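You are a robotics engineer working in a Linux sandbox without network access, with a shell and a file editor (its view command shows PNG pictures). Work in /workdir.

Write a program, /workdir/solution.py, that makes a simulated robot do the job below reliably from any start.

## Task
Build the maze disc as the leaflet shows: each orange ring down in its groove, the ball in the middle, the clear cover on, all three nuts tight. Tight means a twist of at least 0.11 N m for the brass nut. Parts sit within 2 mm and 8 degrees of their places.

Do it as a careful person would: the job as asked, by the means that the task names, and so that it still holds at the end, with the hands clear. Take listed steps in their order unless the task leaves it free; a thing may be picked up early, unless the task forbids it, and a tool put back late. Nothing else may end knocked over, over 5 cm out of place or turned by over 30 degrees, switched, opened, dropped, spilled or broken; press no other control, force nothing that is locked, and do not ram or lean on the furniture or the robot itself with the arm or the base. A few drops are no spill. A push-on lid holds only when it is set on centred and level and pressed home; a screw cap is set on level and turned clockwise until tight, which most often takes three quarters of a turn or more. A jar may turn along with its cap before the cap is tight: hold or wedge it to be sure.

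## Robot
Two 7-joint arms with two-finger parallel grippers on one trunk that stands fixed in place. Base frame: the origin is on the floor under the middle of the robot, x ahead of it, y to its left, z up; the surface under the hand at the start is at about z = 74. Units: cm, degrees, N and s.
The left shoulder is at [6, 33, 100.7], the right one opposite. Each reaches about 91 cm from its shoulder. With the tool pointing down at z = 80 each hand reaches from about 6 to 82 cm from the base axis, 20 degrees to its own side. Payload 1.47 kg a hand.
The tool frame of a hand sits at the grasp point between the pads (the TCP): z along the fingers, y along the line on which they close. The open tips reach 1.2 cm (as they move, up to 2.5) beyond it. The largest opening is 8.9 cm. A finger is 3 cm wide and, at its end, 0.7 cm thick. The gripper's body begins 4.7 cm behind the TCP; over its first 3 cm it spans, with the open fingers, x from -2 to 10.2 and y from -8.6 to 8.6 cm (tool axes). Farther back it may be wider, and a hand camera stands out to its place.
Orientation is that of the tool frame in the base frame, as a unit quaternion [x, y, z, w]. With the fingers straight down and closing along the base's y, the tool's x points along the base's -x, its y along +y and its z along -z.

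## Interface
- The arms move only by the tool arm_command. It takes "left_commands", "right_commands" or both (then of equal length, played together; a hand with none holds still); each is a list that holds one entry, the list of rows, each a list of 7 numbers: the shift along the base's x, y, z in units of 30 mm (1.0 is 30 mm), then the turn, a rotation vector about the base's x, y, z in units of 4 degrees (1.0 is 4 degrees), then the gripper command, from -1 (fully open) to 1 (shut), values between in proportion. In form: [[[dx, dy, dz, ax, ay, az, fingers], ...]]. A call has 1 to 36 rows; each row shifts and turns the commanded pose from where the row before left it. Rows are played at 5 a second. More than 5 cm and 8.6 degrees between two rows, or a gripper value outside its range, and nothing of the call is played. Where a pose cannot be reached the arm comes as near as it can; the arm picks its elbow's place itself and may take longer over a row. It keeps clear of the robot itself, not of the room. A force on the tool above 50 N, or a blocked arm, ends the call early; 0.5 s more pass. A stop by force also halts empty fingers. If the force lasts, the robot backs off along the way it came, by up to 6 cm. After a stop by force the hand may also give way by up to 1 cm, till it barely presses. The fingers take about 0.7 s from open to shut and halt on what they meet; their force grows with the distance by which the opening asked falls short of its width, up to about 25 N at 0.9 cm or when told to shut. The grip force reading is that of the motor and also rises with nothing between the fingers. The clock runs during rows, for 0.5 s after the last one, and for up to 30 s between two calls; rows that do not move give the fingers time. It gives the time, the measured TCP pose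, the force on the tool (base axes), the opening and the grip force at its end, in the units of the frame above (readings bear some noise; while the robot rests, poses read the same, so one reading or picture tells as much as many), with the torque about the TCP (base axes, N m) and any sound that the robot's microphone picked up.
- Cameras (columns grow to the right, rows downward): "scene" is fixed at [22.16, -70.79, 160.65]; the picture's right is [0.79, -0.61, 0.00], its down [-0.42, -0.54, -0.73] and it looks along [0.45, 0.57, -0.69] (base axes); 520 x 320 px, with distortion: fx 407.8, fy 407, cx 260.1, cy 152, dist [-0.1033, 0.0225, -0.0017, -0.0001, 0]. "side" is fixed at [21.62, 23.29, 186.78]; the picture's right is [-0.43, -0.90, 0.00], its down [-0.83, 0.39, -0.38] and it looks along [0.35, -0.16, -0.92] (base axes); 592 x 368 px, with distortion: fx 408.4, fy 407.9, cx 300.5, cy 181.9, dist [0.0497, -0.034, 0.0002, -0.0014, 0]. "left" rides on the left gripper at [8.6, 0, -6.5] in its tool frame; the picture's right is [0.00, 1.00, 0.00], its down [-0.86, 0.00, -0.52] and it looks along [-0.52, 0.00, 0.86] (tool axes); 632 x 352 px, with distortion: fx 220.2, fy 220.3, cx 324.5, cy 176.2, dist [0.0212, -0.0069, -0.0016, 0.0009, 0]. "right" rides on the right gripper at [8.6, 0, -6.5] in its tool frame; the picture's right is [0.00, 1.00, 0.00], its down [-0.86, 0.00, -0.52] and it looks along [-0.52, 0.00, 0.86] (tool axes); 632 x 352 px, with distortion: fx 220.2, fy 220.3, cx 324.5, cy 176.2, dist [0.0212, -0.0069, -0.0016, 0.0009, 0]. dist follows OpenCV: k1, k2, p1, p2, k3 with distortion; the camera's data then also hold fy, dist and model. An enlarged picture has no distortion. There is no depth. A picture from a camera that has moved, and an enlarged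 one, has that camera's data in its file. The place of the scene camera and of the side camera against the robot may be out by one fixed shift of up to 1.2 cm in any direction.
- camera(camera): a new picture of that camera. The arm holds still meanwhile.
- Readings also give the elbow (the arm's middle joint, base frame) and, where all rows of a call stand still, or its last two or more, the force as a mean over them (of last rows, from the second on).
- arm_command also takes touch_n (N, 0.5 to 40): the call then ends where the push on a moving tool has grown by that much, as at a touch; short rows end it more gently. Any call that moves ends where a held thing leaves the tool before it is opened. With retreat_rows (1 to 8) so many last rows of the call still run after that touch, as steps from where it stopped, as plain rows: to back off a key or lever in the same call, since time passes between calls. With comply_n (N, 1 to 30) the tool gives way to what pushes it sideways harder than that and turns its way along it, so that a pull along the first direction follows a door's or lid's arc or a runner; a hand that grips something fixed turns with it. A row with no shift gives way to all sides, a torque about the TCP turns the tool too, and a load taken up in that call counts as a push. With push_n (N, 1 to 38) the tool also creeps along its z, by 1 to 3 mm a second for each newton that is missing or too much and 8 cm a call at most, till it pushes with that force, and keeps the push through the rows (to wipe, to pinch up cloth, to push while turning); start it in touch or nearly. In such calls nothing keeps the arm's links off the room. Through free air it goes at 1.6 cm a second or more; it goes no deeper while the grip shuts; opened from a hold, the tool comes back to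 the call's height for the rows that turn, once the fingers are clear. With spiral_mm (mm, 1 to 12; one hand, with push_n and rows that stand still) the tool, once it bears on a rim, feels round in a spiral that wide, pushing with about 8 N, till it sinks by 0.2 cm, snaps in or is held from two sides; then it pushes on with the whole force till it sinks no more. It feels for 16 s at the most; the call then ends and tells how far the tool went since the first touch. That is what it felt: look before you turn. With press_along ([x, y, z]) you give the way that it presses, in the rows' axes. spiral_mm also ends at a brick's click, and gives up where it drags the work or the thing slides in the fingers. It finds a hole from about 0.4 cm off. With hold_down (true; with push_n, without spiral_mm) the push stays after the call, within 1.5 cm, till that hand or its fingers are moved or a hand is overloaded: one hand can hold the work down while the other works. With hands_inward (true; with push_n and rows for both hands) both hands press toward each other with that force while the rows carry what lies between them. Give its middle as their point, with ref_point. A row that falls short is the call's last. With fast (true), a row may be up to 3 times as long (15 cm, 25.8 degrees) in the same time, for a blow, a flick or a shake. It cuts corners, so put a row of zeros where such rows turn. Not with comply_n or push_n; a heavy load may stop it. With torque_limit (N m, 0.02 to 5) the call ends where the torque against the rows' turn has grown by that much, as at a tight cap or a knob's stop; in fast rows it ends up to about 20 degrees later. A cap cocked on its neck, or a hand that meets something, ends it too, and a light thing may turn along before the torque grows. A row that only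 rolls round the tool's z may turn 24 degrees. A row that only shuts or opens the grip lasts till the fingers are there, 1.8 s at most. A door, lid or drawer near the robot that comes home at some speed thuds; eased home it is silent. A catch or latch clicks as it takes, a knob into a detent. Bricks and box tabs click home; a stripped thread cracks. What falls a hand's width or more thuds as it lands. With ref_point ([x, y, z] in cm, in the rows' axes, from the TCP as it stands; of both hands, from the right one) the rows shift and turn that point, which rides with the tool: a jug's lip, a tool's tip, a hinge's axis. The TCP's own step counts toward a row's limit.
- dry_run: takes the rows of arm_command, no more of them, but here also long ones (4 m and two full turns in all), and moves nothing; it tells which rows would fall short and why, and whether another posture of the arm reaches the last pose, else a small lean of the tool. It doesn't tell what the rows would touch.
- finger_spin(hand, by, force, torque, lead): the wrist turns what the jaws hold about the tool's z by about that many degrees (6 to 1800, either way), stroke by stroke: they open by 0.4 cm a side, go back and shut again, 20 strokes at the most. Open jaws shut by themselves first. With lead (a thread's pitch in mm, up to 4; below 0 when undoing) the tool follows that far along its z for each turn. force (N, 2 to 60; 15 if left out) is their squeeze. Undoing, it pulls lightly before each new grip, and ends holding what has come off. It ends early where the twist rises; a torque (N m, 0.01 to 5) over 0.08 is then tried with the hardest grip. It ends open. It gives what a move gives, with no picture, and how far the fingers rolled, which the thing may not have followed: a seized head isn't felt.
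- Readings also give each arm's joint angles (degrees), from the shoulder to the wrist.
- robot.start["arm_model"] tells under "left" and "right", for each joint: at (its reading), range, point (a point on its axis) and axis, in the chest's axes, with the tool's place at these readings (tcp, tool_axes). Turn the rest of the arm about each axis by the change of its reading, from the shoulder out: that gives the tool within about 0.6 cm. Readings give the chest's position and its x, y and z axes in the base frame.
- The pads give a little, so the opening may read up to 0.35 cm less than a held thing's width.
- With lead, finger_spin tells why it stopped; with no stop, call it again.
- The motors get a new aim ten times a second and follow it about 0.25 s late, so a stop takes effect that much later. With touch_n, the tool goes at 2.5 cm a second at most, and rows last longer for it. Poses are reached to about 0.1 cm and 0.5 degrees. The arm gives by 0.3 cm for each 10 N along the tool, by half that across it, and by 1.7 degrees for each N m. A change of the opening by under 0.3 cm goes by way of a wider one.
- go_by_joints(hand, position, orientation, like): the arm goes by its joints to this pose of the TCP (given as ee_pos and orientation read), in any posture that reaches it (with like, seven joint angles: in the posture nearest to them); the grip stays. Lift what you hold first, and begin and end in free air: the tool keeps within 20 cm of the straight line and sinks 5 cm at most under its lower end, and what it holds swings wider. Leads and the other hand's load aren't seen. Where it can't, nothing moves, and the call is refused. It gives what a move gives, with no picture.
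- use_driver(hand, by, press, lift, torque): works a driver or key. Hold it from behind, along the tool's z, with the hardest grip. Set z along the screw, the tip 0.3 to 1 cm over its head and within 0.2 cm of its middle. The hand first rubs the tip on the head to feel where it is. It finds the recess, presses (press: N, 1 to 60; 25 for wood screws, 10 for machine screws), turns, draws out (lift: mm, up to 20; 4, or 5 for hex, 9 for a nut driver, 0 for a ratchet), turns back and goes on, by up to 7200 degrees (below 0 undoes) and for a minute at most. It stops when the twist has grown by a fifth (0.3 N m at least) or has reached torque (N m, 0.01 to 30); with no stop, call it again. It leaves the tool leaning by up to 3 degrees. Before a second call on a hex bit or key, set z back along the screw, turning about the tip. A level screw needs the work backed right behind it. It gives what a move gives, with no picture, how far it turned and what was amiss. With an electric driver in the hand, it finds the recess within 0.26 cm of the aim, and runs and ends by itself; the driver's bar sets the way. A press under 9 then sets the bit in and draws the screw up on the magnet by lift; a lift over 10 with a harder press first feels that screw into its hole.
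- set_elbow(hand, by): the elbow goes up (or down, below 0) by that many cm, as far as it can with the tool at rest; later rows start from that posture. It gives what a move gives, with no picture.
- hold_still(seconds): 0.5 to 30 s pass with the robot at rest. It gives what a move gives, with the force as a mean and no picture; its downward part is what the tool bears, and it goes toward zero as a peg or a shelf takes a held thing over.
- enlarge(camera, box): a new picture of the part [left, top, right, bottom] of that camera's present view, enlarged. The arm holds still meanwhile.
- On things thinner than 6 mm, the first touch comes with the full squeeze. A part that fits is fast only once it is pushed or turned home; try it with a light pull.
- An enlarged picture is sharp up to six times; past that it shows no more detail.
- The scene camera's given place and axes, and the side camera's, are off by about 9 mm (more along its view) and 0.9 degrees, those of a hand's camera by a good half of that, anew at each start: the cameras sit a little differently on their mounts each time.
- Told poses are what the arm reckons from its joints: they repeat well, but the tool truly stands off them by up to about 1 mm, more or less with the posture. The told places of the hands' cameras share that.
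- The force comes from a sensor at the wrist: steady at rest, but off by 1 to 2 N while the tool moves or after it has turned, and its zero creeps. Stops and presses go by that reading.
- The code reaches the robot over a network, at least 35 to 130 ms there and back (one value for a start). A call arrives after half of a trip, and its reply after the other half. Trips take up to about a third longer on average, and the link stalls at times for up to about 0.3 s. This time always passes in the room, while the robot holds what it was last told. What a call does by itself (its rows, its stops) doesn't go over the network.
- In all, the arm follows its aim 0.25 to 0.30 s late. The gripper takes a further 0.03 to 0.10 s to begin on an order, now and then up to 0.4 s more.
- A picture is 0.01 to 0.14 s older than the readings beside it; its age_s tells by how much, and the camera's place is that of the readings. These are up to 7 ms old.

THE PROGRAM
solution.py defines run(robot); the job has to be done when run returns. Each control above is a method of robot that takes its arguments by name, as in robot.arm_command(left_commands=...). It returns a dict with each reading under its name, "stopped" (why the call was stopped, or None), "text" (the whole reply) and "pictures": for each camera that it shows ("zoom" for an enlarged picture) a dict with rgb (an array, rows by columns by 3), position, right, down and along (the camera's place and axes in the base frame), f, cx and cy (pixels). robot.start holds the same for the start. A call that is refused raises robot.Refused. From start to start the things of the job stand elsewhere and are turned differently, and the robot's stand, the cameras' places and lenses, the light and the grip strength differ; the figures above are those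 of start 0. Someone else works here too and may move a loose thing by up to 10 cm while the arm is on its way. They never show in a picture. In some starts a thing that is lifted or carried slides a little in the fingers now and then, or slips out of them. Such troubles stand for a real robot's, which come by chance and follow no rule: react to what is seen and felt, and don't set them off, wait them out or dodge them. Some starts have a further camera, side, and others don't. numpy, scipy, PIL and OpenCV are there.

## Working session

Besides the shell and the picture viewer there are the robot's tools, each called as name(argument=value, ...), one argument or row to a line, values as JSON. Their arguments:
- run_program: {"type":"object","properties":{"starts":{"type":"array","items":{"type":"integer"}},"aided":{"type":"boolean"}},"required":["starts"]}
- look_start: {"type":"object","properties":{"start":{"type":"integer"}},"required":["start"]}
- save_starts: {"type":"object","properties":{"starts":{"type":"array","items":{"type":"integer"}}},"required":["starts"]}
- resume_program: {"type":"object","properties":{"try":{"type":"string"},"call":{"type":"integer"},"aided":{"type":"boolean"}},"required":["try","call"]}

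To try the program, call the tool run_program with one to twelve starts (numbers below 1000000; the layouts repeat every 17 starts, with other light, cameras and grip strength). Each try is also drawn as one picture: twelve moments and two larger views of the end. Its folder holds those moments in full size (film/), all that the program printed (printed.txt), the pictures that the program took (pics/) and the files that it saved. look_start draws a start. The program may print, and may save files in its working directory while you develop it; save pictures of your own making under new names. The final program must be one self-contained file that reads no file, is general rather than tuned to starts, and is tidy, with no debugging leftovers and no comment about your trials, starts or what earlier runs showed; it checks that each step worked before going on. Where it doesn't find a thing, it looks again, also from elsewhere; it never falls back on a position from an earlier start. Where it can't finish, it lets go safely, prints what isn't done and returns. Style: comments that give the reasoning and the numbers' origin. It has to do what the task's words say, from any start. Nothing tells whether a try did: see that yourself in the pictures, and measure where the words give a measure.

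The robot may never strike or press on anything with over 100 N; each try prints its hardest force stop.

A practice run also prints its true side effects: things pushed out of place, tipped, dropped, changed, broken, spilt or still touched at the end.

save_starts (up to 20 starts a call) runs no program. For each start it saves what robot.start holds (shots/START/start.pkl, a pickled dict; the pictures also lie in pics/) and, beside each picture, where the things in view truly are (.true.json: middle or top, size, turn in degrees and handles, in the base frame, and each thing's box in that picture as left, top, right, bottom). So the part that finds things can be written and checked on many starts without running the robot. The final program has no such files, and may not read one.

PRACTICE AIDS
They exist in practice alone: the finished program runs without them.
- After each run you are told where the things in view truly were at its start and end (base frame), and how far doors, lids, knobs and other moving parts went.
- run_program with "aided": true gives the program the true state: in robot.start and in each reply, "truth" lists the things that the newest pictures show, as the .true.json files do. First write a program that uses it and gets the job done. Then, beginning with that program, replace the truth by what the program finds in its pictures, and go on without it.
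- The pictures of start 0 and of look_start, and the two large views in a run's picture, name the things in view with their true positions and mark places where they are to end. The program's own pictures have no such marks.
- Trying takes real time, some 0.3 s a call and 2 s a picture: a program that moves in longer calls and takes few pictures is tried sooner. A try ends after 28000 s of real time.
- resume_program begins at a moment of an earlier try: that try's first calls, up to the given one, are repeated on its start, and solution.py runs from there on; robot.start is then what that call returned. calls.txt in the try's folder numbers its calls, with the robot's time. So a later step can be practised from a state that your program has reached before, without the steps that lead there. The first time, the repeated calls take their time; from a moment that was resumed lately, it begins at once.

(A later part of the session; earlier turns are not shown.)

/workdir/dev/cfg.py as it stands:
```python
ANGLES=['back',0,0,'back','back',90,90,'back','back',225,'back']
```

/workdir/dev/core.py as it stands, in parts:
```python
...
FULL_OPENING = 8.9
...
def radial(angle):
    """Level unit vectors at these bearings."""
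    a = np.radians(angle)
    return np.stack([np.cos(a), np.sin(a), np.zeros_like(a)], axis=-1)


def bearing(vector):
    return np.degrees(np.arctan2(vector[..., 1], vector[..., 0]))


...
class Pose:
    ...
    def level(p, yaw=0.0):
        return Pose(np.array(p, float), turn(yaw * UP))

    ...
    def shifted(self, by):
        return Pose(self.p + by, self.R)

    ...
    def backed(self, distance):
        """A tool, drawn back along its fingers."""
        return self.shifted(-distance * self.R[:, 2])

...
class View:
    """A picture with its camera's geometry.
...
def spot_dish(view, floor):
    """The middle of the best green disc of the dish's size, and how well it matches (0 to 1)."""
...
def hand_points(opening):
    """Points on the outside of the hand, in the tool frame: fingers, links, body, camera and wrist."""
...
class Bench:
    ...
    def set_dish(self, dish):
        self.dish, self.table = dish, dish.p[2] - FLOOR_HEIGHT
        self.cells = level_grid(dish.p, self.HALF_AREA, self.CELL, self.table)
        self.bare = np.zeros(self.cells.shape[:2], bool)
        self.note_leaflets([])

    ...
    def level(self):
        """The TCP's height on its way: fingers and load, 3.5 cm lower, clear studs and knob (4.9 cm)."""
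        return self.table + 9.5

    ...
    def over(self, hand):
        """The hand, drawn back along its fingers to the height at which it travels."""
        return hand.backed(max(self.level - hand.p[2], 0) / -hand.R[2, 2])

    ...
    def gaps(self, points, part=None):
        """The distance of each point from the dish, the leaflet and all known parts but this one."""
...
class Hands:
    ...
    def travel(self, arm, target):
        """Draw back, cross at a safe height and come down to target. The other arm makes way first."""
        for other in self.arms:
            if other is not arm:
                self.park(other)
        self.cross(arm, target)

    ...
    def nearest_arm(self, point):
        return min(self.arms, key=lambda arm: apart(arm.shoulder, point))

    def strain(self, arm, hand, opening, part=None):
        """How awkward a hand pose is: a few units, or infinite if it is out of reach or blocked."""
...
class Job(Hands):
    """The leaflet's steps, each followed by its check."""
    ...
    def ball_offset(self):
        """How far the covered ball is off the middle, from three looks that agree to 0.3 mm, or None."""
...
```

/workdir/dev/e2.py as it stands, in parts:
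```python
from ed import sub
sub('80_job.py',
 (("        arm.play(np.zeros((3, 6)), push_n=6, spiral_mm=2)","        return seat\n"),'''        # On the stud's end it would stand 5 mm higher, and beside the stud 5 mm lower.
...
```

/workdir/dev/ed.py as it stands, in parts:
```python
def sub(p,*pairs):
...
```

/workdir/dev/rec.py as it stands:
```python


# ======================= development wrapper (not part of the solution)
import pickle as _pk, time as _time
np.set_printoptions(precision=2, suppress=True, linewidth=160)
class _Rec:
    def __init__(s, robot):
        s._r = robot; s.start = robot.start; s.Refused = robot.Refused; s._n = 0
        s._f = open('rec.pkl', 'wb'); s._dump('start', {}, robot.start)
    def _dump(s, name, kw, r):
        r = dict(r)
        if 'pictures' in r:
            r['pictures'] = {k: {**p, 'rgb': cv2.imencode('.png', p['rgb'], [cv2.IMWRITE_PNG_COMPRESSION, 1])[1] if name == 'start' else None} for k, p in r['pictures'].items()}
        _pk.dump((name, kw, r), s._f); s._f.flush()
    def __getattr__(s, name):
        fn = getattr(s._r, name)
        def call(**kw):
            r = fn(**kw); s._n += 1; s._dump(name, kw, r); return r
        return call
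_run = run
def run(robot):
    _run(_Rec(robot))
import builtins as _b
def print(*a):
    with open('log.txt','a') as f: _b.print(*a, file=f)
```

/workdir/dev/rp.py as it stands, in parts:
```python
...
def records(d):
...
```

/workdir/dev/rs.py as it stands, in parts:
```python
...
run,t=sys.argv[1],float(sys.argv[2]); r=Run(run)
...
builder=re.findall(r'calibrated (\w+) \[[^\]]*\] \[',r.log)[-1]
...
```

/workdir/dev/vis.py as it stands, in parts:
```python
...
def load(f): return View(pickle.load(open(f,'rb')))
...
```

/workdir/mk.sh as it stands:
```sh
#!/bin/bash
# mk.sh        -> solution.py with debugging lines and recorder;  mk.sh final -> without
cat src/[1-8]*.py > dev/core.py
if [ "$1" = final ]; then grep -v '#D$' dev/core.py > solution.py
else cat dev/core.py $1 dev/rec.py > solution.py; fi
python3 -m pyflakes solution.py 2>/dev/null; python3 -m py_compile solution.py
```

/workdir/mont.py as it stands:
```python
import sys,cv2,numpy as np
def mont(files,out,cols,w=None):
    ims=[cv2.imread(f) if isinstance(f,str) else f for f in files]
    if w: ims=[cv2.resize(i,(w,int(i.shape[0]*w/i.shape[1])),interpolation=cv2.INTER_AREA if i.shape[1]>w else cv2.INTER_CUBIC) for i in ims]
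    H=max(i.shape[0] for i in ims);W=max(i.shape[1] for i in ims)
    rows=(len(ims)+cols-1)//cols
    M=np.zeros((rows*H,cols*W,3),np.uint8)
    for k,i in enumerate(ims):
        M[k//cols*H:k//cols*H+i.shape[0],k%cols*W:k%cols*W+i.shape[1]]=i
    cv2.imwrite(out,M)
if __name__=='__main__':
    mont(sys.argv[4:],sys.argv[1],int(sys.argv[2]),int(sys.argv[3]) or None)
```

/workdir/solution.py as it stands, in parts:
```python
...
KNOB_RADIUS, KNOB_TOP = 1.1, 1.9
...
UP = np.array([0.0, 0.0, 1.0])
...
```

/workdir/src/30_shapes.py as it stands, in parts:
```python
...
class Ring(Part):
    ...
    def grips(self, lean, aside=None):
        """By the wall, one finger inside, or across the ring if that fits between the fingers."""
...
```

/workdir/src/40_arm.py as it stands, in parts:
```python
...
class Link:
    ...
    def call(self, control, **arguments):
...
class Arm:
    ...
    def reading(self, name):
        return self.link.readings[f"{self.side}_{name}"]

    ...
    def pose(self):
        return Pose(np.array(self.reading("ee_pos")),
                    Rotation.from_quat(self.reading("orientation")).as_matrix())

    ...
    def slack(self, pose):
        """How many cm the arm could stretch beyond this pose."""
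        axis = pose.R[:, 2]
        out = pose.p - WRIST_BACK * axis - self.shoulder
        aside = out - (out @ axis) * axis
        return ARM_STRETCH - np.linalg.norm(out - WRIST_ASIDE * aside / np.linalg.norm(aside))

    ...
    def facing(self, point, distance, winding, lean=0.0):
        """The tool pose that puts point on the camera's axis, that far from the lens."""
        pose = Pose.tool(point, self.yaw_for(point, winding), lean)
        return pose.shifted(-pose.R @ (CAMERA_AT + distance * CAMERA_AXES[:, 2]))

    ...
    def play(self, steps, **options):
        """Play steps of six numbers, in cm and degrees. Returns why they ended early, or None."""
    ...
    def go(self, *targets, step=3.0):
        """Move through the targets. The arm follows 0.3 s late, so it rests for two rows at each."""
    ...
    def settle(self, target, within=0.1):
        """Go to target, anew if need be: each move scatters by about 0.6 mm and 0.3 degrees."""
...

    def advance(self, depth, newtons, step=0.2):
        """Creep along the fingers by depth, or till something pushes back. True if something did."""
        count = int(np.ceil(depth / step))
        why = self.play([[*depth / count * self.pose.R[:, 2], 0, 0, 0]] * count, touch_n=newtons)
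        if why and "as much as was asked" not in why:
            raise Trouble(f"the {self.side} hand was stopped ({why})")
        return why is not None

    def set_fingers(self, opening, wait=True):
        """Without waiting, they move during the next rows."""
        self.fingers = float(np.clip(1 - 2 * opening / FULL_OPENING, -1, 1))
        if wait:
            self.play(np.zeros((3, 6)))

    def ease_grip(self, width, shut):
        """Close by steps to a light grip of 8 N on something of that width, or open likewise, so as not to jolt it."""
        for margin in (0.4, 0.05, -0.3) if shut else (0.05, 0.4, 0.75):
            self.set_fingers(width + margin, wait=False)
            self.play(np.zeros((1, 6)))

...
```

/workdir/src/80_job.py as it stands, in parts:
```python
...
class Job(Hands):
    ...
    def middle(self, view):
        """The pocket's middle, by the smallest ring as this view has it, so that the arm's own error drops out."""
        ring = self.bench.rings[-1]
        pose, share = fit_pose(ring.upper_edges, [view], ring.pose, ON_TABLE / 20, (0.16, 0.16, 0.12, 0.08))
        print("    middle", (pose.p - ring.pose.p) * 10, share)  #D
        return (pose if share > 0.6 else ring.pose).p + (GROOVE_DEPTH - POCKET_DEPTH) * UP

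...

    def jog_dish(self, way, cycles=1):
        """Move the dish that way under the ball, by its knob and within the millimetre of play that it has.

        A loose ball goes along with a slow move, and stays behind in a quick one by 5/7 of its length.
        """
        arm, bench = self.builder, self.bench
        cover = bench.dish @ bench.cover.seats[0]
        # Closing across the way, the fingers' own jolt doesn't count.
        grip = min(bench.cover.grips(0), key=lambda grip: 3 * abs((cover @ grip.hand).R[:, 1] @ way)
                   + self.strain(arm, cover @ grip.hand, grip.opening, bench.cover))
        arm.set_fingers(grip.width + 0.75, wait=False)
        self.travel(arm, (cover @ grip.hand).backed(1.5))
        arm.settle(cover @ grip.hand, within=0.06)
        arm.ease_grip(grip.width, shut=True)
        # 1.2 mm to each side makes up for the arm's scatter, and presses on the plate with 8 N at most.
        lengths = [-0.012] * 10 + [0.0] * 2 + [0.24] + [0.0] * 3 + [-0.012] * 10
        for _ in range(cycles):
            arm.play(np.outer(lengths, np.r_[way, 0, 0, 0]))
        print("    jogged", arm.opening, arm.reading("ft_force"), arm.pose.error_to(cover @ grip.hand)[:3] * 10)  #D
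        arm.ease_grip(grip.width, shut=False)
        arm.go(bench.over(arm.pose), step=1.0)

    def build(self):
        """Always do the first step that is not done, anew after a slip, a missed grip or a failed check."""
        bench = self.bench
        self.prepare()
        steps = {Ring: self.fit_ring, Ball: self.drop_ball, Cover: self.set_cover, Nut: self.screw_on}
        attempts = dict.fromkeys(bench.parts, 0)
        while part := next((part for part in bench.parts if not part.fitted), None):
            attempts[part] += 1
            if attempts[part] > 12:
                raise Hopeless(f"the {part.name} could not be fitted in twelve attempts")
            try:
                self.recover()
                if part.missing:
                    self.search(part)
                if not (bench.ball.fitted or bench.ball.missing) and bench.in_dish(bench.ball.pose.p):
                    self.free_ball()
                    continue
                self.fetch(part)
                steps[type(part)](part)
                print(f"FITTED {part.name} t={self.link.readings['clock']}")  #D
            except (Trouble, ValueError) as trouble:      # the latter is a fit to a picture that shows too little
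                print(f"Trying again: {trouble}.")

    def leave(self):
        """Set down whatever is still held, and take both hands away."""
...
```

```bash
cd /workdir/dev; cat > x_jog2.py <<'EOF'
def _truth(self):
    T=self.link.call('camera',camera=self.builder.side).get('truth') or []; T=T['things'] if isinstance(T,dict) else T
    return [(t['name'][:8],t['centre'][:2]) for t in T if t['name'] in('steel ball','largest maze ring')]
def _jog(self, way, stroke, gap):
    arm, bench = self.builder, self.bench
    cover = bench.dish @ bench.cover.seats[0]
    grip = min(bench.cover.grips(0), key=lambda grip: -10 * abs((cover @ grip.hand).R[:, 1] @ way)
               + self.strain(arm, cover @ grip.hand, grip.opening, bench.cover))
    hand = cover @ grip.hand
    line = hand.R[:, 1] * np.sign(hand.R[:, 1] @ way)
    arm.set_fingers(grip.width + 0.75, wait=False)
    self.travel(arm, hand.backed(1.5))
    arm.settle(hand, within=0.06)
    arm.ease_grip(grip.width, shut=True)
    why = arm.play(np.outer([-0.02] * 12, np.r_[line, 0, 0, 0]), touch_n=2.5)
    print('    back', round(float(line @ way), 2), why and why[:40], (arm.pose.p - hand.p) @ line * 10, arm.reading('ft_force'))
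    arm.ease_grip(grip.width, shut=False)
    end = arm.pose
    arm.set_fingers(grip.width + gap, wait=False)
    arm.settle(end.shifted(stroke * line), within=0.05)
    arm.set_fingers(grip.width - 0.3)
    print('    flick', arm.opening, (arm.pose.p - end.p) @ line * 10, arm.reading('ft_force'))
    arm.ease_grip(grip.width, shut=False)
    arm.go(bench.over(arm.pose), step=1.0)
def _build(self):
    b=self.bench
    b.cover.fitted=True; b.cover.missing=False; b.cover.pose=b.dish@b.cover.seats[0]
    b.nuts[0].fitted=True; b.nuts[0].missing=False; b.nuts[0].pose=b.dish@b.nuts[0].seats[0]
    off=self.ball_offset(); print('OFF',off is not None and off[:2]*10,_truth(self))
    for a,stroke,gap in ANGLES:
        if a=='back':
            if off is None: continue
            a=float(bearing(off))
        _jog(self,radial(a),stroke,gap); new=self.ball_offset()
        if new is not None and off is not None: d=(new-off)*10; print('JOG',round(a),stroke,gap,'along %.2f across %.2f'%(-d@radial(a),d@radial(a+90)))
        off=new; print('OFF',off is not None and off[:2]*10,_truth(self))
Job.build=_build
EOF
echo "ANGLES=[('back',0.2,1.5),(0,0.2,1.5),(0,0.3,3.0),('back',0.2,1.5),(90,0.3,3.0),('back',0.3,3.0)]" > cfg.py
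python3 rs.py 034_start99 533.7 dev/cfg.py dev/x_jog2.py; sed -n '90,94p' ../runs/047_start99/calls.txt | cut -c1-140; wc -l ../runs/047_start99/calls.txt; head -3 ../runs/047_start99/calls.txt | cut -c1-200; grep -n " 817\.\| 816\.\| 818\." ../runs/047_start99/calls.txt | cut -c1-140
```

```text
resume 034_start99 call 271 fitted ['largest ring', 'large ring', 'small ring', 'smallest ring', 'ball']
90 187.3 s arm_command
91 188.5 s arm_command
92 190.3 s arm_command
93 195.3 s arm_command
94 195.4 s enlarge
588 ../runs/047_start99/calls.txt
1 1.1 s go_by_joints
2 2.6 s go_by_joints
3 7.2 s arm_command
363:363 817.3 s arm_command
```

resume_program(
  try="047_start99",
  call=363,
  aided=true,
)

```text
start 99: the program ran to its end; ended at 1121 s after 170 calls; force stops 0; side effects: none; picture: runs/048_start99/film.png
truly, at the start (base frame, cm): smallest maze ring middle [46.4, -18.0, 74.9], turned -30.0 degrees; small maze ring middle [78.1, 60.8, 74.9], turned 103.0 degrees; large maze ring middle [81.3, -21.1, 74.9], turned 73.0 degrees; largest maze ring middle [59.0, -0.9, 74.9], turned 89.0 degrees; steel ball middle [68.4, -23.6, 74.6], turned 9.0 degrees; clear cover middle [55.4, 54.8, 75.6], turned -110.0 degrees; brass nut middle [75.2, 35.0, 74.7], turned 32.0 degrees; brass nut middle [66.5, 38.0, 74.7], turned 137.0 degrees; brass nut middle [72.3, 40.5, 74.7], turned 146.0 degrees; lamp module middle [56.0, 80.0, 76.1], turned -90.0 degrees
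truly, at the end (base frame, cm): smallest maze ring middle [59.9, 21.8, 76.0], turned -89.0 degrees; small maze ring middle [60.4, 21.9, 76.0], turned -90.0 degrees; large maze ring middle [60.4, 22.4, 76.0], turned -90.0 degrees; largest maze ring middle [60.5, 22.0, 76.0], turned -90.0 degrees; steel ball middle [60.5, 22.0, 75.9], turned 120.0 degrees; clear cover middle [60.4, 22.0, 78.0], turned -90.0 degrees; brass nut middle [75.2, 35.0, 74.7], turned 32.0 degrees; brass nut middle [69.9, 22.0, 78.0], turned 36.0 degrees; brass nut middle [72.3, 40.5, 74.7], turned 146.0 degrees; lamp module middle [56.0, 80.0, 76.1], turned -90.0 degrees; tower pole middle [55.0, 90.0, 76.9], turned -90.0 degrees; peg carrier middle [40.5, -95.0, 78.5], turned -90.0 degrees; cover rest middle [55.4, 40.7, 74.6], turned -77.0 degrees; lamp module middle [67.0, 79.0, 76.1], turned -90.0 degrees; carrier rest middle [40.5, -95.0, 74.6], turned -90.0 degrees; pallet plate middle [55.5, -95.0, 76.7], turned -90.0 degrees
```

```bash
cd /workdir; grep -E 'OFF|JOG|back|flick|TROUBLE|Stopped' runs/048_start99/log.txt | cut -c1-150
```

```text
OFF [-0.46 -0.07] [('largest ', [60.6, 22.0]), ('steel ba', [60.5, 22.0])]
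    back 0.99 stopped in row 6 (left hand): the force  0.33592915008685936 [-0.2, -0.2, 0.2]
    flick 2.18 0.9670728088312226 [3.2, 0.4, -0.2]
JOG -172 0.2 1.5 along 0.54 across 0.09
OFF [ 0.08 -0.08] [('largest ', [60.5, 22.0]), ('steel ba', [60.5, 22.0])]
    back 1.0 stopped in row 11 (left hand): the force -1.201775564033475 [0.5, 0.7, -0.2]
    flick 2.21 1.1008827893001292 [-2.7, 1.0, 0.6]
JOG 0 0.2 1.5 along 0.74 across 0.06
OFF [-0.66 -0.02] [('largest ', [60.7, 22.0]), ('steel ba', [60.5, 22.0])]
    back 1.0 stopped in row 8 (left hand): the force  -0.6004408953783574 [-0.3, 0.2, 0.2]
    flick 2.21 0.6990992369200522 [-3.6, 0.4, 0.4]
JOG 0 0.3 3.0 along 0.38 across 0.03
OFF [-1.04  0.01] [('largest ', [60.7, 22.0]), ('steel ba', [60.5, 22.0])]
    back 1.0 stopped in row 8 (left hand): the force  0.09999900145665701 [-0.1, -0.1, 0.0]
    flick 2.21 1.102670335853507 [0.2, 0.2, 0.1]
JOG 180 0.2 1.5 along 0.64 across 0.09
OFF [-0.4  -0.09] [('largest ', [60.6, 22.0]), ('steel ba', [60.5, 22.0])]
    back 1.0 stopped in row 5 (left hand): the force  0.3008907776466956 [0.0, 0.6, -0.1]
    flick 2.21 0.7008867834734299 [-0.4, -2.9, 1.3]
JOG 90 0.3 3.0 along 0.28 across 0.34
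OFF [-0.74 -0.36] [('largest ', [60.6, 22.1]), ('steel ba', [60.5, 22.1])]
    back 1.0 stopped in row 4 (left hand): the force  0.3100878423480708 [-0.2, 0.3, 0.1]
    flick 2.18 0.9922758647514145 [2.8, 1.7, 0.0]
JOG -154 0.3 3.0 along 0.81 across -0.44
OFF [-0.2   0.39] [('largest ', [60.5, 22.0]), ('steel ba', [60.5, 22.0])]
```

```bash
cd /workdir; grep -n "def recover" -A32 src/70_hands.py; grep -n "def park" -A16 src/70_hands.py;  grep -n "def strain" -A22 src/70_hands.py; grep -n "def travel" -A26 src/70_hands.py; cat mk.sh; cat dev/ed.py
```

```text
315:    def recover(self):
316-        """After a trouble, end with both hands empty and raised."""
317-        for arm in self.arms:
318-            if arm.load and not arm.load.grip.fits(arm.opening):
319-                part, fell_from = arm.load.part, arm.load_pose.p
320-                part.pose, part.missing = Pose.level([*fell_from[:2], self.bench.ground(fell_from)]), True
321-                arm.load = None
322-            arm.go(self.bench.over(arm.pose), step=1.0)
323-            if arm.load:
324-                arm.load.part.failed_grips += (arm.load.part.home @ arm.load.grip.hand,)
325-                self.put_back(arm)
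326-
327-
46:    def park(self, arm):
47-        """Out to its own side, beyond the other arm's reach, and far enough out not to fold up."""
48-        place = arm.shoulder + [34, 32 * arm.sign, 0]
49-        if apart(arm.pose.p, place) > 2:
50-            self.cross(arm, Pose.tool(place, arm.yaw_for(place, 30)))
51-
52-    def nearest_arm(self, point):
53-        return min(self.arms, key=lambda arm: apart(arm.shoulder, point))
54-
55-    def strain(self, arm, hand, opening, part=None):
56-        """How awkward a hand pose is: a few units, or infinite if it is out of reach or blocked."""
57-        slack, winding = min(arm.slack(hand), arm.slack(self.bench.over(hand))), arm.winding(hand)
58-        # The last joint stops 5 degrees short of a full turn, and the elbow's place adds up to 17.
59-        if slack < 0.5 or abs(winding - 180) > 158:
60-            return np.inf
61-        gap = self.bench.gaps(hand(hand_points(opening)), part).min()
62-        return 3 / (slack + 0.5) + ((winding - 180) / 140) ** 4 + 0.5 / (gap + 0.1) if gap > 0.01 else np.inf
55:    def strain(self, arm, hand, opening, part=None):
56-        """How awkward a hand pose is: a few units, or infinite if it is out of reach or blocked."""
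57-        slack, winding = min(arm.slack(hand), arm.slack(self.bench.over(hand))), arm.winding(hand)
58-        # The last joint stops 5 degrees short of a full turn, and the elbow's place adds up to 17.
59-        if slack < 0.5 or abs(winding - 180) > 158:
60-            return np.inf
61-        gap = self.bench.gaps(hand(hand_points(opening)), part).min()
62-        return 3 / (slack + 0.5) + ((winding - 180) / 140) ** 4 + 0.5 / (gap + 0.1) if gap > 0.01 else np.inf
63-
64-    def look_down(self, arm, point, distance):
65-        """Bring the camera straight over point, or as near to that as the arm and the leaflet allow."""
66-        arm.set_fingers(FULL_OPENING, wait=False)
67-        for back in range(0, 40, 4):
68-            below = point + back * radial(bearing(arm.shoulder - point))
69-            # Fingers slanting inward suit near places, fingers slanting outward far ones.
70-            poses = [arm.facing(below, distance, winding, -CAMERA_SLANT) for winding in (25, 180)]
71-            best = cheapest((abs(arm.slack(pose) - 15), pose) for pose in poses if arm.slack(pose) > 3
72-                            and self.bench.gaps(pose(hand_points(FULL_OPENING))).min() > 1.5)
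73-            if best:
74-                return self.travel(arm, *best)
75-        raise Trouble("the camera cannot get over the table")
76-
77-    # ---- finding
24:    def travel(self, arm, target):
25-        """Draw back, cross at a safe height and come down to target. The other arm makes way first."""
26-        for other in self.arms:
27-            if other is not arm:
28-                self.park(other)
29-        self.cross(arm, target)
30-
31-    def cross(self, arm, target):
32-        bench = self.bench
33-        ends = [bench.over(arm.pose), bench.over(target)]
34-        # Near the leaflet the hand only moves straight toward it or away from it.
35-        leave, arrive = (end.shifted([min(bench.clear_x(end.p[2]) - end.p[0], 0), 0, 0]) for end in ends)
36-        if arm.load is None and abs(arm.reading("joint angles")[2]) > 35:
37-            # A move by joints may sink by 5 cm.
38-            arm.go(ends[0], leave, leave.at_height(max(leave.p[2], bench.level + 7)))
39-            arm.raise_elbow()
40-            arm.go(arrive, ends[1], target)
41-        elif np.linalg.norm(ends[0].error_to(ends[1]) / [1, 1, 1, 5, 5, 5]) < 2:
42-            arm.go(*ends, target)
43-        else:
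44-            arm.go(ends[0], leave, arrive, ends[1], target)
45-
46-    def park(self, arm):
47-        """Out to its own side, beyond the other arm's reach, and far enough out not to fold up."""
48-        place = arm.shoulder + [34, 32 * arm.sign, 0]
49-        if apart(arm.pose.p, place) > 2:
50-            self.cross(arm, Pose.tool(place, arm.yaw_for(place, 30)))
#!/bin/bash
# mk.sh        -> solution.py with debugging lines and recorder;  mk.sh final -> without
cat src/[1-8]*.py > dev/core.py
if [ "$1" = final ]; then grep -v '#D$' dev/core.py > solution.py
else cat dev/core.py $1 dev/rec.py > solution.py; fi
python3 -m pyflakes solution.py 2>/dev/null; python3 -m py_compile solution.py
def sub(p,*pairs):
    p='/workdir/src/'+p; s=open(p).read()
    for a,b in pairs:
        if isinstance(a,tuple):
            i=s.index(a[0]); j=s.index(a[1],i) if a[1] else len(s); s=s[:i]+b+s[j:]
        else:
            assert s.count(a)==1,(p,s.count(a),a); s=s.replace(a,b)
    open(p,'w').write(s)
```

```bash
cd /workdir/dev; cat > e_nudge.py <<'EOF'
from ed import sub
sub('40_arm.py',
('''    def advance(self, depth, newtons, step=0.2):
        """Creep along the fingers by depth, or till something pushes back. True if something did."""
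        count = int(np.ceil(depth / step))
        why = self.play([[*depth / count * self.pose.R[:, 2], 0, 0, 0]] * count, touch_n=newtons)
''','''    def advance(self, depth, newtons, step=0.2, way=UP):
        """Creep by depth along the fingers (or another way in the tool frame). True if something pushes back."""
        count = int(np.ceil(depth / step))
        why = self.play([[*depth / count * self.pose.R @ way, 0, 0, 0]] * count, touch_n=newtons)
'''))
sub('80_job.py',
(('    def jog_dish(self, way, cycles=1):','    def build(self):'),
'''    def nudge_dish(self, way):
        """Move the dish that way under the ball, by its knob and within the millimetre of play that it has.

        A loose ball goes along with a slow move, and stays behind in a quick one by 5/7 of its length.
        So the dish is eased to the near end of its play, and one closing finger pushes it to the far end.
        """
        arm, bench = self.builder, self.bench
        cover, grips = bench.dish @ bench.cover.seats[0], bench.cover.grips(0)
        hand = min((cover @ grip.hand for grip in grips), key=lambda hand: (
            self.strain(arm, hand, grips[0].opening, bench.cover) - 10 * abs(hand.R[:, 1] @ way)))
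        width, ahead = 2 * KNOB_RADIUS, np.array([0, np.sign(hand.R[:, 1] @ way), 0])
        arm.set_fingers(width + 0.75, wait=False)
        self.travel(arm, hand.backed(1.5))
        arm.settle(hand, within=0.06)
        try:
            arm.ease_grip(width, shut=True)
            arm.advance(0.24, newtons=2.5, step=0.02, way=-ahead)
            arm.ease_grip(width, shut=False)
            # The finger gets a run-up of 5 mm. The arm gives by the millimetre that is too much, at 4 N or so.
            arm.set_fingers(width + 1.5, wait=False)
            arm.settle(arm.pose.shifted(0.2 * hand.R @ ahead), within=0.05)
            arm.set_fingers(width - 0.3)
            print("    nudged", arm.opening, arm.reading("ft_force"))  #D
        finally:
            arm.ease_grip(width, shut=False)
        arm.go(bench.over(arm.pose), step=1.0)

    def centre_ball(self):
        """The ball may have crept while the nuts went on. Nudges bring it back, for as long as they are seen to."""
        off, in_vain = self.ball_offset(), 0
        # The measure is good to 0.5 mm, the smallest ring's play included.
        while off is not None and np.linalg.norm(off) > 0.12 and in_vain < 2:
            self.nudge_dish(off / np.linalg.norm(off))
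            before, off = np.linalg.norm(off), self.ball_offset()
            in_vain += off is None or np.linalg.norm(off) > before - 0.02
        if off is None:
            print("The ball was in the middle before the cover went on; under it, it cannot be made out.")
        else:
            print(f"The ball lies {10 * np.linalg.norm(off):.1f} mm off the middle.")
            self.bench.ball.fitted = np.linalg.norm(off) < 0.2

'''),
('''                print(f"Trying again: {trouble}.")
''','''                print(f"Trying again: {trouble}.")
        self.centre_ball()
'''))
EOF
PYTHONPATH=. python3 e_nudge.py; cd ..; ./mk.sh final; awk 'length>120' solution.py | head; grep -n "advance(" solution.py; diff <(cat dev/sol_final_044.py) solution.py | head -230
```

```text
1278:    def advance(self, depth, newtons, step=0.2, way=UP):
1788:        if not arm.advance(1.5, newtons=4, step=0.4):
1808:        arm.advance(2.6, newtons=3)
1879:        return arm.pose.p[2] - fingertip(0) if arm.advance(2 * reach, newtons=3) else None
1950:        arm.advance(drop + 0.5, newtons=3, step=0.1)
1964:        arm.advance(0.5, newtons=1.5, step=0.1)
2194:            arm.advance(0.24, newtons=2.5, step=0.02, way=-ahead)
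682a683,686
>     def top_edges(self, view, pose, reach):
>         """For a ring under the cover, which dims its sides."""
>         return self.edges(view, pose, reach, lowest=RING_HEIGHT - 0.1)
> 
907a912,939
>     def sideways(self, view, ring):
>         """Under the cover: the level direction across the line of sight, and how far that way it is off, or None.
> 
>         Only a slit between the knob and the smallest ring (at that pose) shows it. There it mirrors the ring,
>         and is redder than the floor behind it by 0.05, but for the outer 0.3 mm.
>         """
>         middle = ring((GROOVE_DEPTH - POCKET_DEPTH + BALL_RADIUS) * UP)
>         toward = view.facing(middle).R[:, 2]
>         side, flat = radial(bearing(toward) + 90), level_grid((0, 0), (1.1, 0.45), 0.01, 0.0)
>         points = Pose(middle, np.c_[side, np.cross(toward, side), toward])(flat)
> 
>         def radius_at(height):
>             """How far from the middle each line of sight passes, at that height over the ring's foot."""
>             return apart(points + toward * (ring.p[2] + height - points[..., 2:]) / toward[2], middle)
> 
>         slit = ((radius_at(RING_HEIGHT) < RINGS[-1].inner - 0.07)
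>                 & (radius_at(RING_HEIGHT + COVER_THICKNESS) > KNOB_RADIUS + 0.1))
>         red, flat = view.sample(view.tint(0, 1), points, 0.0)[slit], flat[slit]
> 
>         def steps(offset):
>             """How much redder it is inside the outline than outside, at the left and at the right."""
>             out = apart(flat, (offset, 0)) - (BALL_RADIUS - 0.03)
>             return [red[half & (abs(out + 0.06) < 0.06)].mean() - red[half & (abs(out - 0.06) < 0.06)].mean()
>                     for half in (flat[:, 0] < offset, flat[:, 0] > offset)]
> 
>         offset = max(np.arange(-0.35, 0.351, 0.01), key=lambda offset: sum(steps(offset)))
>         return (side[:2], offset) if min(steps(offset)) > 0.015 else None
> 
1246,1247c1278,1279
<     def advance(self, depth, newtons, step=0.2):
<         """Creep along the fingers by depth, or till something pushes back. True if something did."""
---
>     def advance(self, depth, newtons, step=0.2, way=UP):
>         """Creep by depth along the fingers (or another way in the tool frame). True if something pushes back."""
1249c1281
<         why = self.play([[*depth / count * self.pose.R[:, 2], 0, 0, 0]] * count, touch_n=newtons)
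---
>         why = self.play([[*depth / count * self.pose.R @ way, 0, 0, 0]] * count, touch_n=newtons)
1259a1292,1297
>     def ease_grip(self, width, shut):
>         """Close by steps to a light grip of 8 N on something of that width, or open likewise, so as not to jolt it."""
>         for margin in (0.4, 0.05, -0.3) if shut else (0.05, 0.4, 0.75):
>             self.set_fingers(width + margin, wait=False)
>             self.play(np.zeros((1, 6)))
> 
2058,2059c2096,2097
<         The ball lies loose and creeps when the dish is shaken. So each stroke is lined up on the stud anew,
<         and the fingers open and close by steps, to a light grip of 8 N that would slip on a jammed nut.
---
>         The ball lies loose and creeps when the dish is jolted. So each stroke is lined up on the stud anew,
>         and the grip is a light one, which would also slip on a jammed nut.
2066,2070d2103
<         def ease_fingers(*margins):
<             for margin in margins:
<                 arm.set_fingers(grip.width + margin, wait=False)
<                 arm.play(np.zeros((1, 6)))
< 
2075c2108
<             ease_fingers(0.05, 0.4, 0.75)
---
>             arm.ease_grip(grip.width, shut=False)
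2077c2110
<             ease_fingers(0.4, 0.05, -0.3)
---
>             arm.ease_grip(grip.width, shut=True)
2079c2112
<         ease_fingers(0.05, 0.4, 0.75)
---
>         arm.ease_grip(grip.width, shut=False)
2124a2158,2217
>     def ball_offset(self):
>         """How far the covered ball is off the middle, from three looks that agree to 0.3 mm, or None."""
>         arm, bench, sightings = self.builder, self.bench, []
>         ring = bench.rings[-1]
>         arm.set_fingers(FULL_OPENING, wait=False)
>         for winding in (30, 90, 330, 300, 60, 120):
>             # Leaning by 11 degrees, the camera looks through the slit under the knob at the ball's middle.
>             self.travel(arm, arm.facing(bench.dish(0.4 * UP), 17, winding, 11))
>             view = arm.look_at(ring.outline(ring.pose, 0.3))
>             pose, share = fit_pose(ring.top_edges, [view], bench.dish @ ring.seats[0], ON_TABLE / 10,
>                                    (0.16, 0.16, 0.16, 0.12, 0.08))
>             if share > 0.6 and (sighting := bench.ball.sideways(view, pose)):
>                 for pair in itertools.combinations(sightings, 2):
>                     sides, offsets = map(np.array, zip(sighting, *pair))
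>                     off = np.linalg.lstsq(sides, offsets, rcond=None)[0]
>                     if abs(sides @ off - offsets).max() < 0.03:
>                         return np.r_[off, 0.0]
>                 sightings.append(sighting)
>         return None
> 
>     def nudge_dish(self, way):
>         """Move the dish that way under the ball, by its knob and within the millimetre of play that it has.
> 
>         A loose ball goes along with a slow move, and stays behind in a quick one by 5/7 of its length.
>         So the dish is eased to the near end of its play, and one closing finger pushes it to the far end.
>         """
>         arm, bench = self.builder, self.bench
>         cover, grips = bench.dish @ bench.cover.seats[0], bench.cover.grips(0)
>         hand = min((cover @ grip.hand for grip in grips), key=lambda hand: (
>             self.strain(arm, hand, grips[0].opening, bench.cover) - 10 * abs(hand.R[:, 1] @ way)))
>         width, ahead = 2 * KNOB_RADIUS, np.array([0, np.sign(hand.R[:, 1] @ way), 0])
>         arm.set_fingers(width + 0.75, wait=False)
>         self.travel(arm, hand.backed(1.5))
>         arm.settle(hand, within=0.06)
>         try:
>             arm.ease_grip(width, shut=True)
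>             arm.advance(0.24, newtons=2.5, step=0.02, way=-ahead)
>             arm.ease_grip(width, shut=False)
>             # The finger gets a run-up of 5 mm. The arm gives by the millimetre that is too much, at 4 N or so.
>             arm.set_fingers(width + 1.5, wait=False)
>             arm.settle(arm.pose.shifted(0.2 * hand.R @ ahead), within=0.05)
>             arm.set_fingers(width - 0.3)
>         finally:
>             arm.ease_grip(width, shut=False)
>         arm.go(bench.over(arm.pose), step=1.0)
> 
>     def centre_ball(self):
>         """The ball may have crept while the nuts went on. Nudges bring it back, for as long as they are seen to."""
>         off, in_vain = self.ball_offset(), 0
>         # The measure is good to 0.5 mm, the smallest ring's play included.
>         while off is not None and np.linalg.norm(off) > 0.12 and in_vain < 2:
>             self.nudge_dish(off / np.linalg.norm(off))
>             before, off = np.linalg.norm(off), self.ball_offset()
>             in_vain += off is None or np.linalg.norm(off) > before - 0.02
>         if off is None:
>             print("The ball was in the middle before the cover went on; under it, it cannot be made out.")
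>         else:
>             print(f"The ball lies {10 * np.linalg.norm(off):.1f} mm off the middle.")
>             self.bench.ball.fitted = np.linalg.norm(off) < 0.2
> 
2145a2239
>         self.centre_ball()
```

```bash
cd /workdir/dev; cat > x_jog3.py <<'EOF'
def _build(self):
    b=self.bench
    b.cover.fitted=True; b.cover.missing=False; b.cover.pose=b.dish@b.cover.seats[0]
    for n in b.nuts: n.fitted=True; n.missing=False; n.pose=b.dish@n.seats[0]
    for a in (50,50,50,50): self.nudge_dish(radial(a))
    T=self.link.call('camera',camera=self.builder.side).get('truth') or []; T=T['things'] if isinstance(T,dict) else T
    print('TRUTH',[(t['name'][:8],t['centre'][:2]) for t in T if t['name'] in('steel ball','largest maze ring')])
    self.centre_ball()
Job.build=_build
EOF
python3 rs.py 034_start99 533.7 dev/x_jog3.py; sed -n 1,40p h.py | cut -c1-200; ls ../shots | head -40 | tr '\n' ' '
```

```text
resume 034_start99 call 271 fitted ['largest ring', 'large ring', 'small ring', 'smallest ring', 'ball']
from rp import *
import core
from core import *
class Run:
    def __init__(s,d):
        s.d=d; s.R=records(d); L=open(f'/workdir/runs/{d}/log.txt').read()
        s.log=L; s.mount={'left':np.zeros(6),'right':np.zeros(6)}
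        for side,x in re.findall(r'calibrated (\w+) \[([^\]]*)\]',L): s.mount[side]=np.array(x.split(),float)
        g=re.findall(r'calibrated (?:\w+ )?\[[^\]]*\] \[([^\]]*)\] (\S+)',L)
        if g: s.dish=Pose.level(np.array(g[-1][0].split(),float),float(g[-1][1]))
        m=[np.array(x.split(),float) for x in re.findall(r'calibrated \[([^\]]*)\]',L)]
        if len(m)>1: s.mount=dict(zip(('left','right'),m if [k['camera'] for n,k,r in s.R if n=='enlarge'][0]=='left' else m[::-1]))
        s.start=int(d.split('start')[1].split('_')[0])
    def V(s,i):
        side=s.R[i][1]['camera']; j=i
        while side+'_finger_gap' not in s.R[j][2]: j-=1
        v=View(pic(s.R[i][2]),s.mount[side],s.R[j][2][side+'_finger_gap']); v.side=side; return v
    def clock(s,i):
        while 'clock' not in s.R[i][2]: i-=1
        return s.R[i][2]['clock']
    def fitted(s): return {n:float(t) for n,t in re.findall(r'FITTED (.*) t=(\S+)',s.log)}
    def show(s,I,cols=3,w=632,out='/workdir/dev/o.png'): os.system(f'cd /workdir; python3 mont.py {out} {cols} {w} '+' '.join(list(s.R[i][2]['pictures'].values())[0]['file'] for i in I))
    def calls(s,t0,t1,side='left'):
        for i,(n,k,r) in enumerate(s.R):
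            if i and t0<=s.clock(i)<=t1:
                if 'left_ee_pos' not in r: print(i,n); continue
                rows=k.get(side+'_commands',[[]])[0]
                print(i,n[:6],r['clock'],len(rows),rows and round(rows[-1][6],2),{a:b for a,b in k.items() if a in('touch_n','push_n','spiral_mm')} or '',r[side+'_ee_pos'],r[side+'_finger_gap'],r[side
    def pics(s,kind=None): return [i for i,(n,k,r) in enumerate(s.R) if i and r.get('pictures') and (kind is None or n==kind)]
def overlay(v,e,pose,k=2):
    im=cv2.resize(bgr(v),None,fx=k,fy=k,interpolation=cv2.INTER_CUBIC)
    ok=abs(e.misfit(pose))<max(.05,.8/e.scale)
    dots(im,e.pixels[ok],(255,0,0),k); dots(im,e.pixels[~ok],(255,0,255),k); return im
def surveys():
    for d in sorted(glob.glob('/workdir/runs/01[12]_start*')):
        r=Run(os.path.basename(d)); r.notes=pickle.load(open(d+'/notes.pkl','rb')); yield r
0 1 10 11 12 13 14 15 16 2 3 4 5 6 7 8 9 
```

resume_program(
  try="047_start99",
  call=363,
  aided=true,
)

```text
start 99: the program ran to its end; ended at 939 s after 79 calls; force stops 0; side effects: none; picture: runs/049_start99/film.png
truly, at the start (base frame, cm): smallest maze ring middle [46.4, -18.0, 74.9], turned -30.0 degrees; small maze ring middle [78.1, 60.8, 74.9], turned 103.0 degrees; large maze ring middle [81.3, -21.1, 74.9], turned 73.0 degrees; largest maze ring middle [59.0, -0.9, 74.9], turned 89.0 degrees; steel ball middle [68.4, -23.6, 74.6], turned 9.0 degrees; clear cover middle [55.4, 54.8, 75.6], turned -110.0 degrees; brass nut middle [75.2, 35.0, 74.7], turned 32.0 degrees; brass nut middle [66.5, 38.0, 74.7], turned 137.0 degrees; brass nut middle [72.3, 40.5, 74.7], turned 146.0 degrees; lamp module middle [56.0, 80.0, 76.1], turned -90.0 degrees
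truly, at the end (base frame, cm): smallest maze ring middle [60.1, 21.9, 76.0], turned -89.0 degrees; small maze ring middle [60.5, 21.9, 76.0], turned -90.0 degrees; large maze ring middle [60.6, 22.4, 76.0], turned -91.0 degrees; largest maze ring middle [60.7, 22.0, 76.0], turned -90.0 degrees; steel ball middle [60.5, 22.0, 75.9], turned 121.0 degrees; clear cover middle [60.5, 22.0, 78.0], turned -90.0 degrees; brass nut middle [75.2, 35.0, 74.7], turned 32.0 degrees; brass nut middle [70.0, 21.9, 78.0], turned 36.0 degrees; brass nut middle [72.3, 40.5, 74.7], turned 146.0 degrees; lamp module middle [56.0, 80.0, 76.1], turned -90.0 degrees; tower pole middle [55.0, 90.0, 76.9], turned -90.0 degrees; cover rest middle [55.4, 40.7, 74.6], turned -77.0 degrees; peg carrier middle [40.5, -95.0, 78.5], turned -90.0 degrees; lamp module middle [67.0, 79.0, 76.1], turned -90.0 degrees; carrier rest middle [40.5, -95.0, 74.6], turned -90.0 degrees; pallet plate middle [55.5, -95.0, 76.7], turned -90.0 degrees
```

```bash
cd /workdir; grep -E 'TRUTH|ball offset|nudged|The ball|Stopped|built|Not fitted' runs/049_start99/log.txt | cut -c1-150; cd dev; cat > t_views.py <<'EOF'
from h import *
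import json,glob
for s in range(17):
    st=pickle.load(open(f'/workdir/shots/{s}/start.pkl','rb'))
    class R: start=st
    job=Job(R); b=job.bench
    T=[t for f in glob.glob(f'/workdir/shots/{s}/**/*.true.json',recursive=True) for t in (lambda j:j['things'] if isinstance(j,dict) else j)(json.load(open(f)))]
    v=[View(p) for p in st['pictures'].values()]
    c=max((spot_dish(x,75.5) for x in v),key=lambda r:r[1])[0]; c[2]=75.4
    b.set_dish(Pose.level(c,-90)); arm=job.nearest_arm(c)
    for p in b.parts: p.fitted=True;p.missing=False;p.pose=b.dish@p.seats[0]
    out=[]
    for w in (30,90,330,300,60,120):
        h=arm.facing(b.dish(0.4*UP),17,w,11)
        out.append(f'{arm.slack(h):.0f}/{arm.slack(b.over(h)):.0f}/{b.gaps(h(hand_points(FULL_OPENING))).min():.1f}')
    print(s,c.round()[:2],arm.side,*out)
EOF
python3 t_views.py
```

```text
    nudged 2.21 [-1.8, -2.4, 0.5]
    nudged 2.21 [-1.6, -2.6, 0.4]
    nudged 2.21 [-4.0, -1.2, 1.4]
    nudged 2.21 [-1.8, -2.0, 0.4]
TRUTH [('largest ', [60.7, 22.0]), ('steel ba', [60.5, 22.0])]
    ball offset [-0.73 -0.19] [ 0.13 -0.14  0.14]
The ball lies 0.8 mm off the middle.
The maze disc is built and its nuts are tight.
0 [59.  2.] left 16/16/5.0 10/10/5.0 16/16/5.0 13/13/4.3 13/13/4.3 7/7/5.0
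1 [61.  2.] left 15/15/5.0 9/9/5.0 15/15/5.0 12/12/4.3 12/12/4.3 6/6/5.0
2 [61. 16.] left 20/20/4.7 14/14/5.0 20/20/5.0 17/17/4.6 17/17/4.6 11/11/5.0
3 [60.  2.] left 15/15/5.0 9/9/5.0 15/15/5.0 12/12/4.3 12/12/4.3 6/6/5.0
4 [58.  3.] left 17/17/5.0 11/11/5.0 17/17/5.0 14/14/4.3 14/14/4.3 8/8/5.0
5 [61. 11.] left 18/18/4.9 13/13/5.0 18/18/5.0 16/16/4.4 16/16/4.4 9/9/5.0
6 [60. 14.] left 20/20/4.8 14/14/5.0 20/20/5.0 18/18/4.5 18/18/4.5 11/11/5.0
7 [61. 10.] left 18/18/4.9 12/12/5.0 18/18/5.0 16/16/4.4 16/16/4.4 9/9/5.0
8 [66. 18.] left 16/16/4.6 10/10/5.0 16/16/5.0 14/14/4.7 14/14/4.7 7/7/5.0
9 [62. 11.] left 17/17/4.9 12/12/5.0 17/17/5.0 15/15/4.4 15/15/4.4 8/8/5.0
10 [60.  4.] left 16/16/5.0 10/10/5.0 16/16/5.0 13/13/4.3 13/13/4.3 7/7/5.0
11 [58.  1.] left 17/17/5.0 11/11/5.0 17/17/5.0 14/14/4.3 14/14/4.3 7/7/5.0
12 [60. 11.] left 19/19/4.9 13/13/5.0 19/19/5.0 16/16/4.4 16/16/4.4 10/10/5.0
13 [60. 21.] left 22/22/4.5 17/17/5.0 22/22/5.0 20/20/4.7 20/20/4.7 13/13/5.0
14 [60. 22.] left 22/22/4.5 17/17/5.0 22/22/5.0 20/20/4.8 20/20/4.8 13/13/5.0
15 [60. 12.] left 19/19/4.9 13/13/5.0 19/19/5.0 17/17/4.4 17/17/4.4 10/10/5.0
16 [61. 10.] left 18/18/4.9 12/12/5.0 18/18/5.0 16/16/4.4 16/16/4.4 9/9/5.0
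```

```bash
cd /workdir/dev; cat > t_n.py <<'EOF'
from h import *
import sys
for d in sys.argv[1:]:
    R=records(d); print(d)
    for i,(n,k,r) in enumerate(R):
        if i and n=='arm_command' and 'left_commands' in k:
            rows=k['left_commands'][0]
            if r['left_ee_pos'][2]<79.5 : print(i,r['clock'],len(rows),round((1-rows[-1][6])*4.45,2),k.get('touch_n',''),r['left_ee_pos'],r['left_finger_gap'],r['left_ft_force'],(r['stopped'] or '')[:18])
        if i>42: break
EOF
python3 t_n.py 049_start99 048_start99
```

```text
049_start99
048_start99
```

```bash
cd /workdir/dev; sed -i 's/<79.5/<80.2/; s/i>42/i>(40 if d[2]=="9" else 52)/' t_n.py; python3 t_n.py 049_start99 048_start99 | cut -c1-130; python3 - <<'EOF'
from h import *
R=records('049_start99')
for i,(n,k,r) in enumerate(R[:12]): print(i,n,list(k)[:3] if k else k,r.get('left_ee_pos'))
EOF
```

```text
049_start99
3 823.6 3 2.95  [60.38, 21.98, 79.99] 2.89 [-0.3, 0.0, -0.2] 
4 824.6 2 2.95  [60.49, 21.93, 80.11] 2.89 [0.0, -0.1, -0.2] 
5 825.6 2 2.95  [60.4, 21.97, 80.11] 2.89 [-0.1, -0.2, -0.1] 
6 827.0 1 2.6  [60.4, 21.97, 80.11] 2.58 [0.0, -0.3, -0.2] 
7 827.8 1 2.25  [60.4, 21.97, 80.1] 2.28 [0.1, -0.3, -0.2] 
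8 828.6 1 1.9  [60.39, 21.96, 80.11] 2.21 [-0.4, -0.4, -0.1] 
9 831.2 12 1.9 2.5 [60.39, 21.95, 80.11] 2.21 [0.5, 1.0, 0.0] stopped in row 10 
10 832.6 1 2.25  [60.39, 21.93, 80.12] 2.21 [0.8, 0.4, 0.1] 
11 833.4 1 2.6  [60.38, 21.92, 80.11] 2.58 [0.2, 0.0, 0.0] 
12 834.8 1 2.95  [60.38, 21.92, 80.11] 2.92 [0.2, -0.1, 0.2] 
13 835.8 2 3.7  [60.55, 22.11, 80.11] 3.71 [0.2, 0.2, 0.3] 
14 836.8 2 3.7  [60.55, 22.1, 80.12] 3.71 [0.1, 0.0, 0.1] 
15 838.2 3 1.9  [60.43, 21.93, 80.13] 2.21 [-1.8, -2.4, 0.5] 
16 839.5 1 2.25  [60.46, 22.02, 80.12] 2.31 [-1.4, -1.3, 0.6] 
17 840.9 1 2.6  [60.45, 22.02, 80.04] 2.58 [0.3, 0.1, 0.0] 
18 841.7 1 2.95  [60.45, 22.02, 80.04] 2.92 [0.1, 0.2, 0.0] 
21 846.2 3 2.95  [60.46, 21.93, 80.07] 2.92 [0.3, 0.0, 0.0] 
22 847.5 1 2.6  [60.46, 21.94, 80.07] 2.58 [0.3, 0.2, 0.1] 
23 848.9 1 2.25  [60.46, 21.94, 80.08] 2.21 [0.3, 0.2, 0.3] 
24 850.3 1 1.9  [60.46, 21.93, 80.08] 2.21 [0.2, 0.1, 0.3] 
25 852.6 12 1.9 2.5 [60.45, 21.92, 80.08] 2.21 [0.4, 1.2, 0.1] stopped in row 9 (
26 853.9 1 2.25  [60.46, 21.9, 80.08] 2.21 [0.3, 0.4, 0.4] 
27 854.8 1 2.6  [60.46, 21.9, 80.08] 2.58 [0.2, 0.3, 0.1] 
28 856.1 1 2.95  [60.46, 21.9, 80.08] 2.92 [0.2, 0.0, 0.0] 
29 857.1 2 3.7  [60.63, 22.06, 80.11] 3.71 [-0.3, -0.2, 0.0] 
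30 858.5 3 1.9  [60.51, 21.91, 80.09] 2.21 [-1.6, -2.6, 0.4] 
31 859.9 1 2.25  [60.52, 21.95, 80.11] 2.24 [-1.6, -2.1, 0.2] 
32 861.2 1 2.6  [60.54, 22.04, 80.09] 2.55 [0.2, -0.2, -0.2] 
33 862.6 1 2.95  [60.63, 22.0, 80.12] 2.96 [0.0, -0.3, 0.0] 
36 867.1 3 2.95  [60.4, 21.93, 80.02] 2.96 [-0.1, -0.3, -0.2] 
37 868.1 2 2.95  [60.39, 21.98, 80.03] 2.96 [-0.1, 0.1, -0.3] 
38 868.9 1 2.6  [60.37, 21.97, 80.14] 2.55 [-0.1, -0.3, 0.1] 
39 870.3 1 2.25  [60.37, 21.99, 80.04] 2.24 [0.0, 0.1, -0.1] 
40 871.6 1 1.9  [60.38, 22.0, 80.06] 2.21 [-0.1, -0.1, 0.1] 
41 874.1 12 1.9 2.5 [60.38, 21.99, 80.06] 2.21 [0.5, 1.0, 0.0] stopped in row 10 
048_start99
10 845.2 3 2.95  [60.4, 21.97, 79.98] 2.96 [-0.2, 0.1, -0.1] 
11 846.2 2 2.95  [60.51, 21.95, 80.12] 2.96 [-0.2, -0.1, -0.3] 
12 847.2 2 2.95  [60.38, 21.98, 80.08] 2.96 [0.2, 0.0, -0.3] 
13 848.0 1 2.6  [60.38, 21.98, 80.07] 2.55 [0.1, 0.1, -0.2] 
14 849.4 1 2.25  [60.38, 21.99, 80.07] 2.24 [0.0, 0.2, -0.1] 
15 850.3 1 1.9  [60.36, 21.98, 80.08] 2.18 [0.1, 0.0, -0.2] 
16 852.1 12 1.9 2.5 [60.37, 21.98, 80.07] 2.18 [-0.2, -0.2, 0.2] stopped in row 6 (
17 853.5 1 2.25  [60.37, 21.99, 80.08] 2.24 [0.0, 0.1, 0.0] 
18 854.8 1 2.6  [60.37, 21.99, 80.08] 2.55 [0.2, -0.1, 0.0] 
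19 856.2 1 2.95  [60.37, 21.99, 80.08] 2.96 [0.0, 0.0, 0.1] 
20 857.2 2 3.7  [60.22, 21.94, 80.09] 3.64 [-0.2, -0.1, -0.1] 
21 858.6 3 1.9  [60.27, 21.99, 80.1] 2.18 [3.2, 0.4, -0.2] 
22 860.0 1 2.25  [60.24, 21.94, 80.08] 2.24 [1.2, -0.1, 0.5] 
23 861.3 1 2.6  [60.17, 21.94, 80.12] 2.55 [0.2, -0.2, -0.2] 
24 862.1 1 2.95  [60.17, 21.94, 80.12] 2.96 [0.2, -0.1, -0.2] 
34 887.8 3 2.95  [60.37, 21.99, 80.07] 2.96 [-0.2, -0.3, -0.1] 
35 889.1 1 2.6  [60.37, 21.98, 80.07] 2.55 [0.2, -0.2, -0.3] 
36 890.5 1 2.25  [60.35, 21.98, 80.08] 2.28 [-0.9, -0.2, 0.1] 
37 891.5 1 1.9  [60.31, 22.0, 80.03] 2.21 [-2.2, 0.6, 0.9] 
38 894.2 12 1.9 2.5 [60.29, 22.0, 80.03] 2.21 [0.5, 0.7, -0.2] stopped in row 11 
39 895.7 1 2.25  [60.27, 21.96, 80.03] 2.24 [-0.3, -0.2, -0.3] 
40 897.0 1 2.6  [60.27, 21.96, 80.03] 2.65 [-0.2, -0.1, -0.4] 
41 897.8 1 2.95  [60.27, 21.96, 80.02] 2.92 [0.0, -0.2, -0.3] 
42 898.9 2 3.7  [60.49, 21.96, 80.05] 3.71 [0.0, -0.1, -0.3] 
43 900.7 3 1.9  [60.38, 21.94, 80.03] 2.21 [-2.7, 1.0, 0.6] 
44 902.0 1 2.25  [60.43, 21.94, 79.99] 2.31 [-0.6, -0.5, -0.5] 
45 903.4 1 2.6  [60.44, 21.95, 80.1] 2.58 [-0.1, -0.3, -0.3] 
46 904.2 1 2.95  [60.44, 21.95, 80.1] 2.92 [0.0, -0.1, -0.2] 
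0 start {} [69.94, 21.94, 81.08]
1 hold_still ['seconds'] [69.94, 21.94, 81.08]
2 arm_command ['left_commands'] [60.33, 21.93, 81.6]
3 arm_command ['left_commands'] [60.38, 21.98, 79.99]
4 arm_command ['left_commands'] [60.49, 21.93, 80.11]
5 arm_command ['left_commands'] [60.4, 21.97, 80.11]
6 arm_command ['left_commands'] [60.4, 21.97, 80.11]
7 arm_command ['left_commands'] [60.4, 21.97, 80.1]
8 arm_command ['left_commands'] [60.39, 21.96, 80.11]
9 arm_command ['left_commands', 'touch_n'] [60.39, 21.95, 80.11]
10 arm_command ['left_commands'] [60.39, 21.93, 80.12]
11 arm_command ['left_commands'] [60.38, 21.92, 80.11]
```

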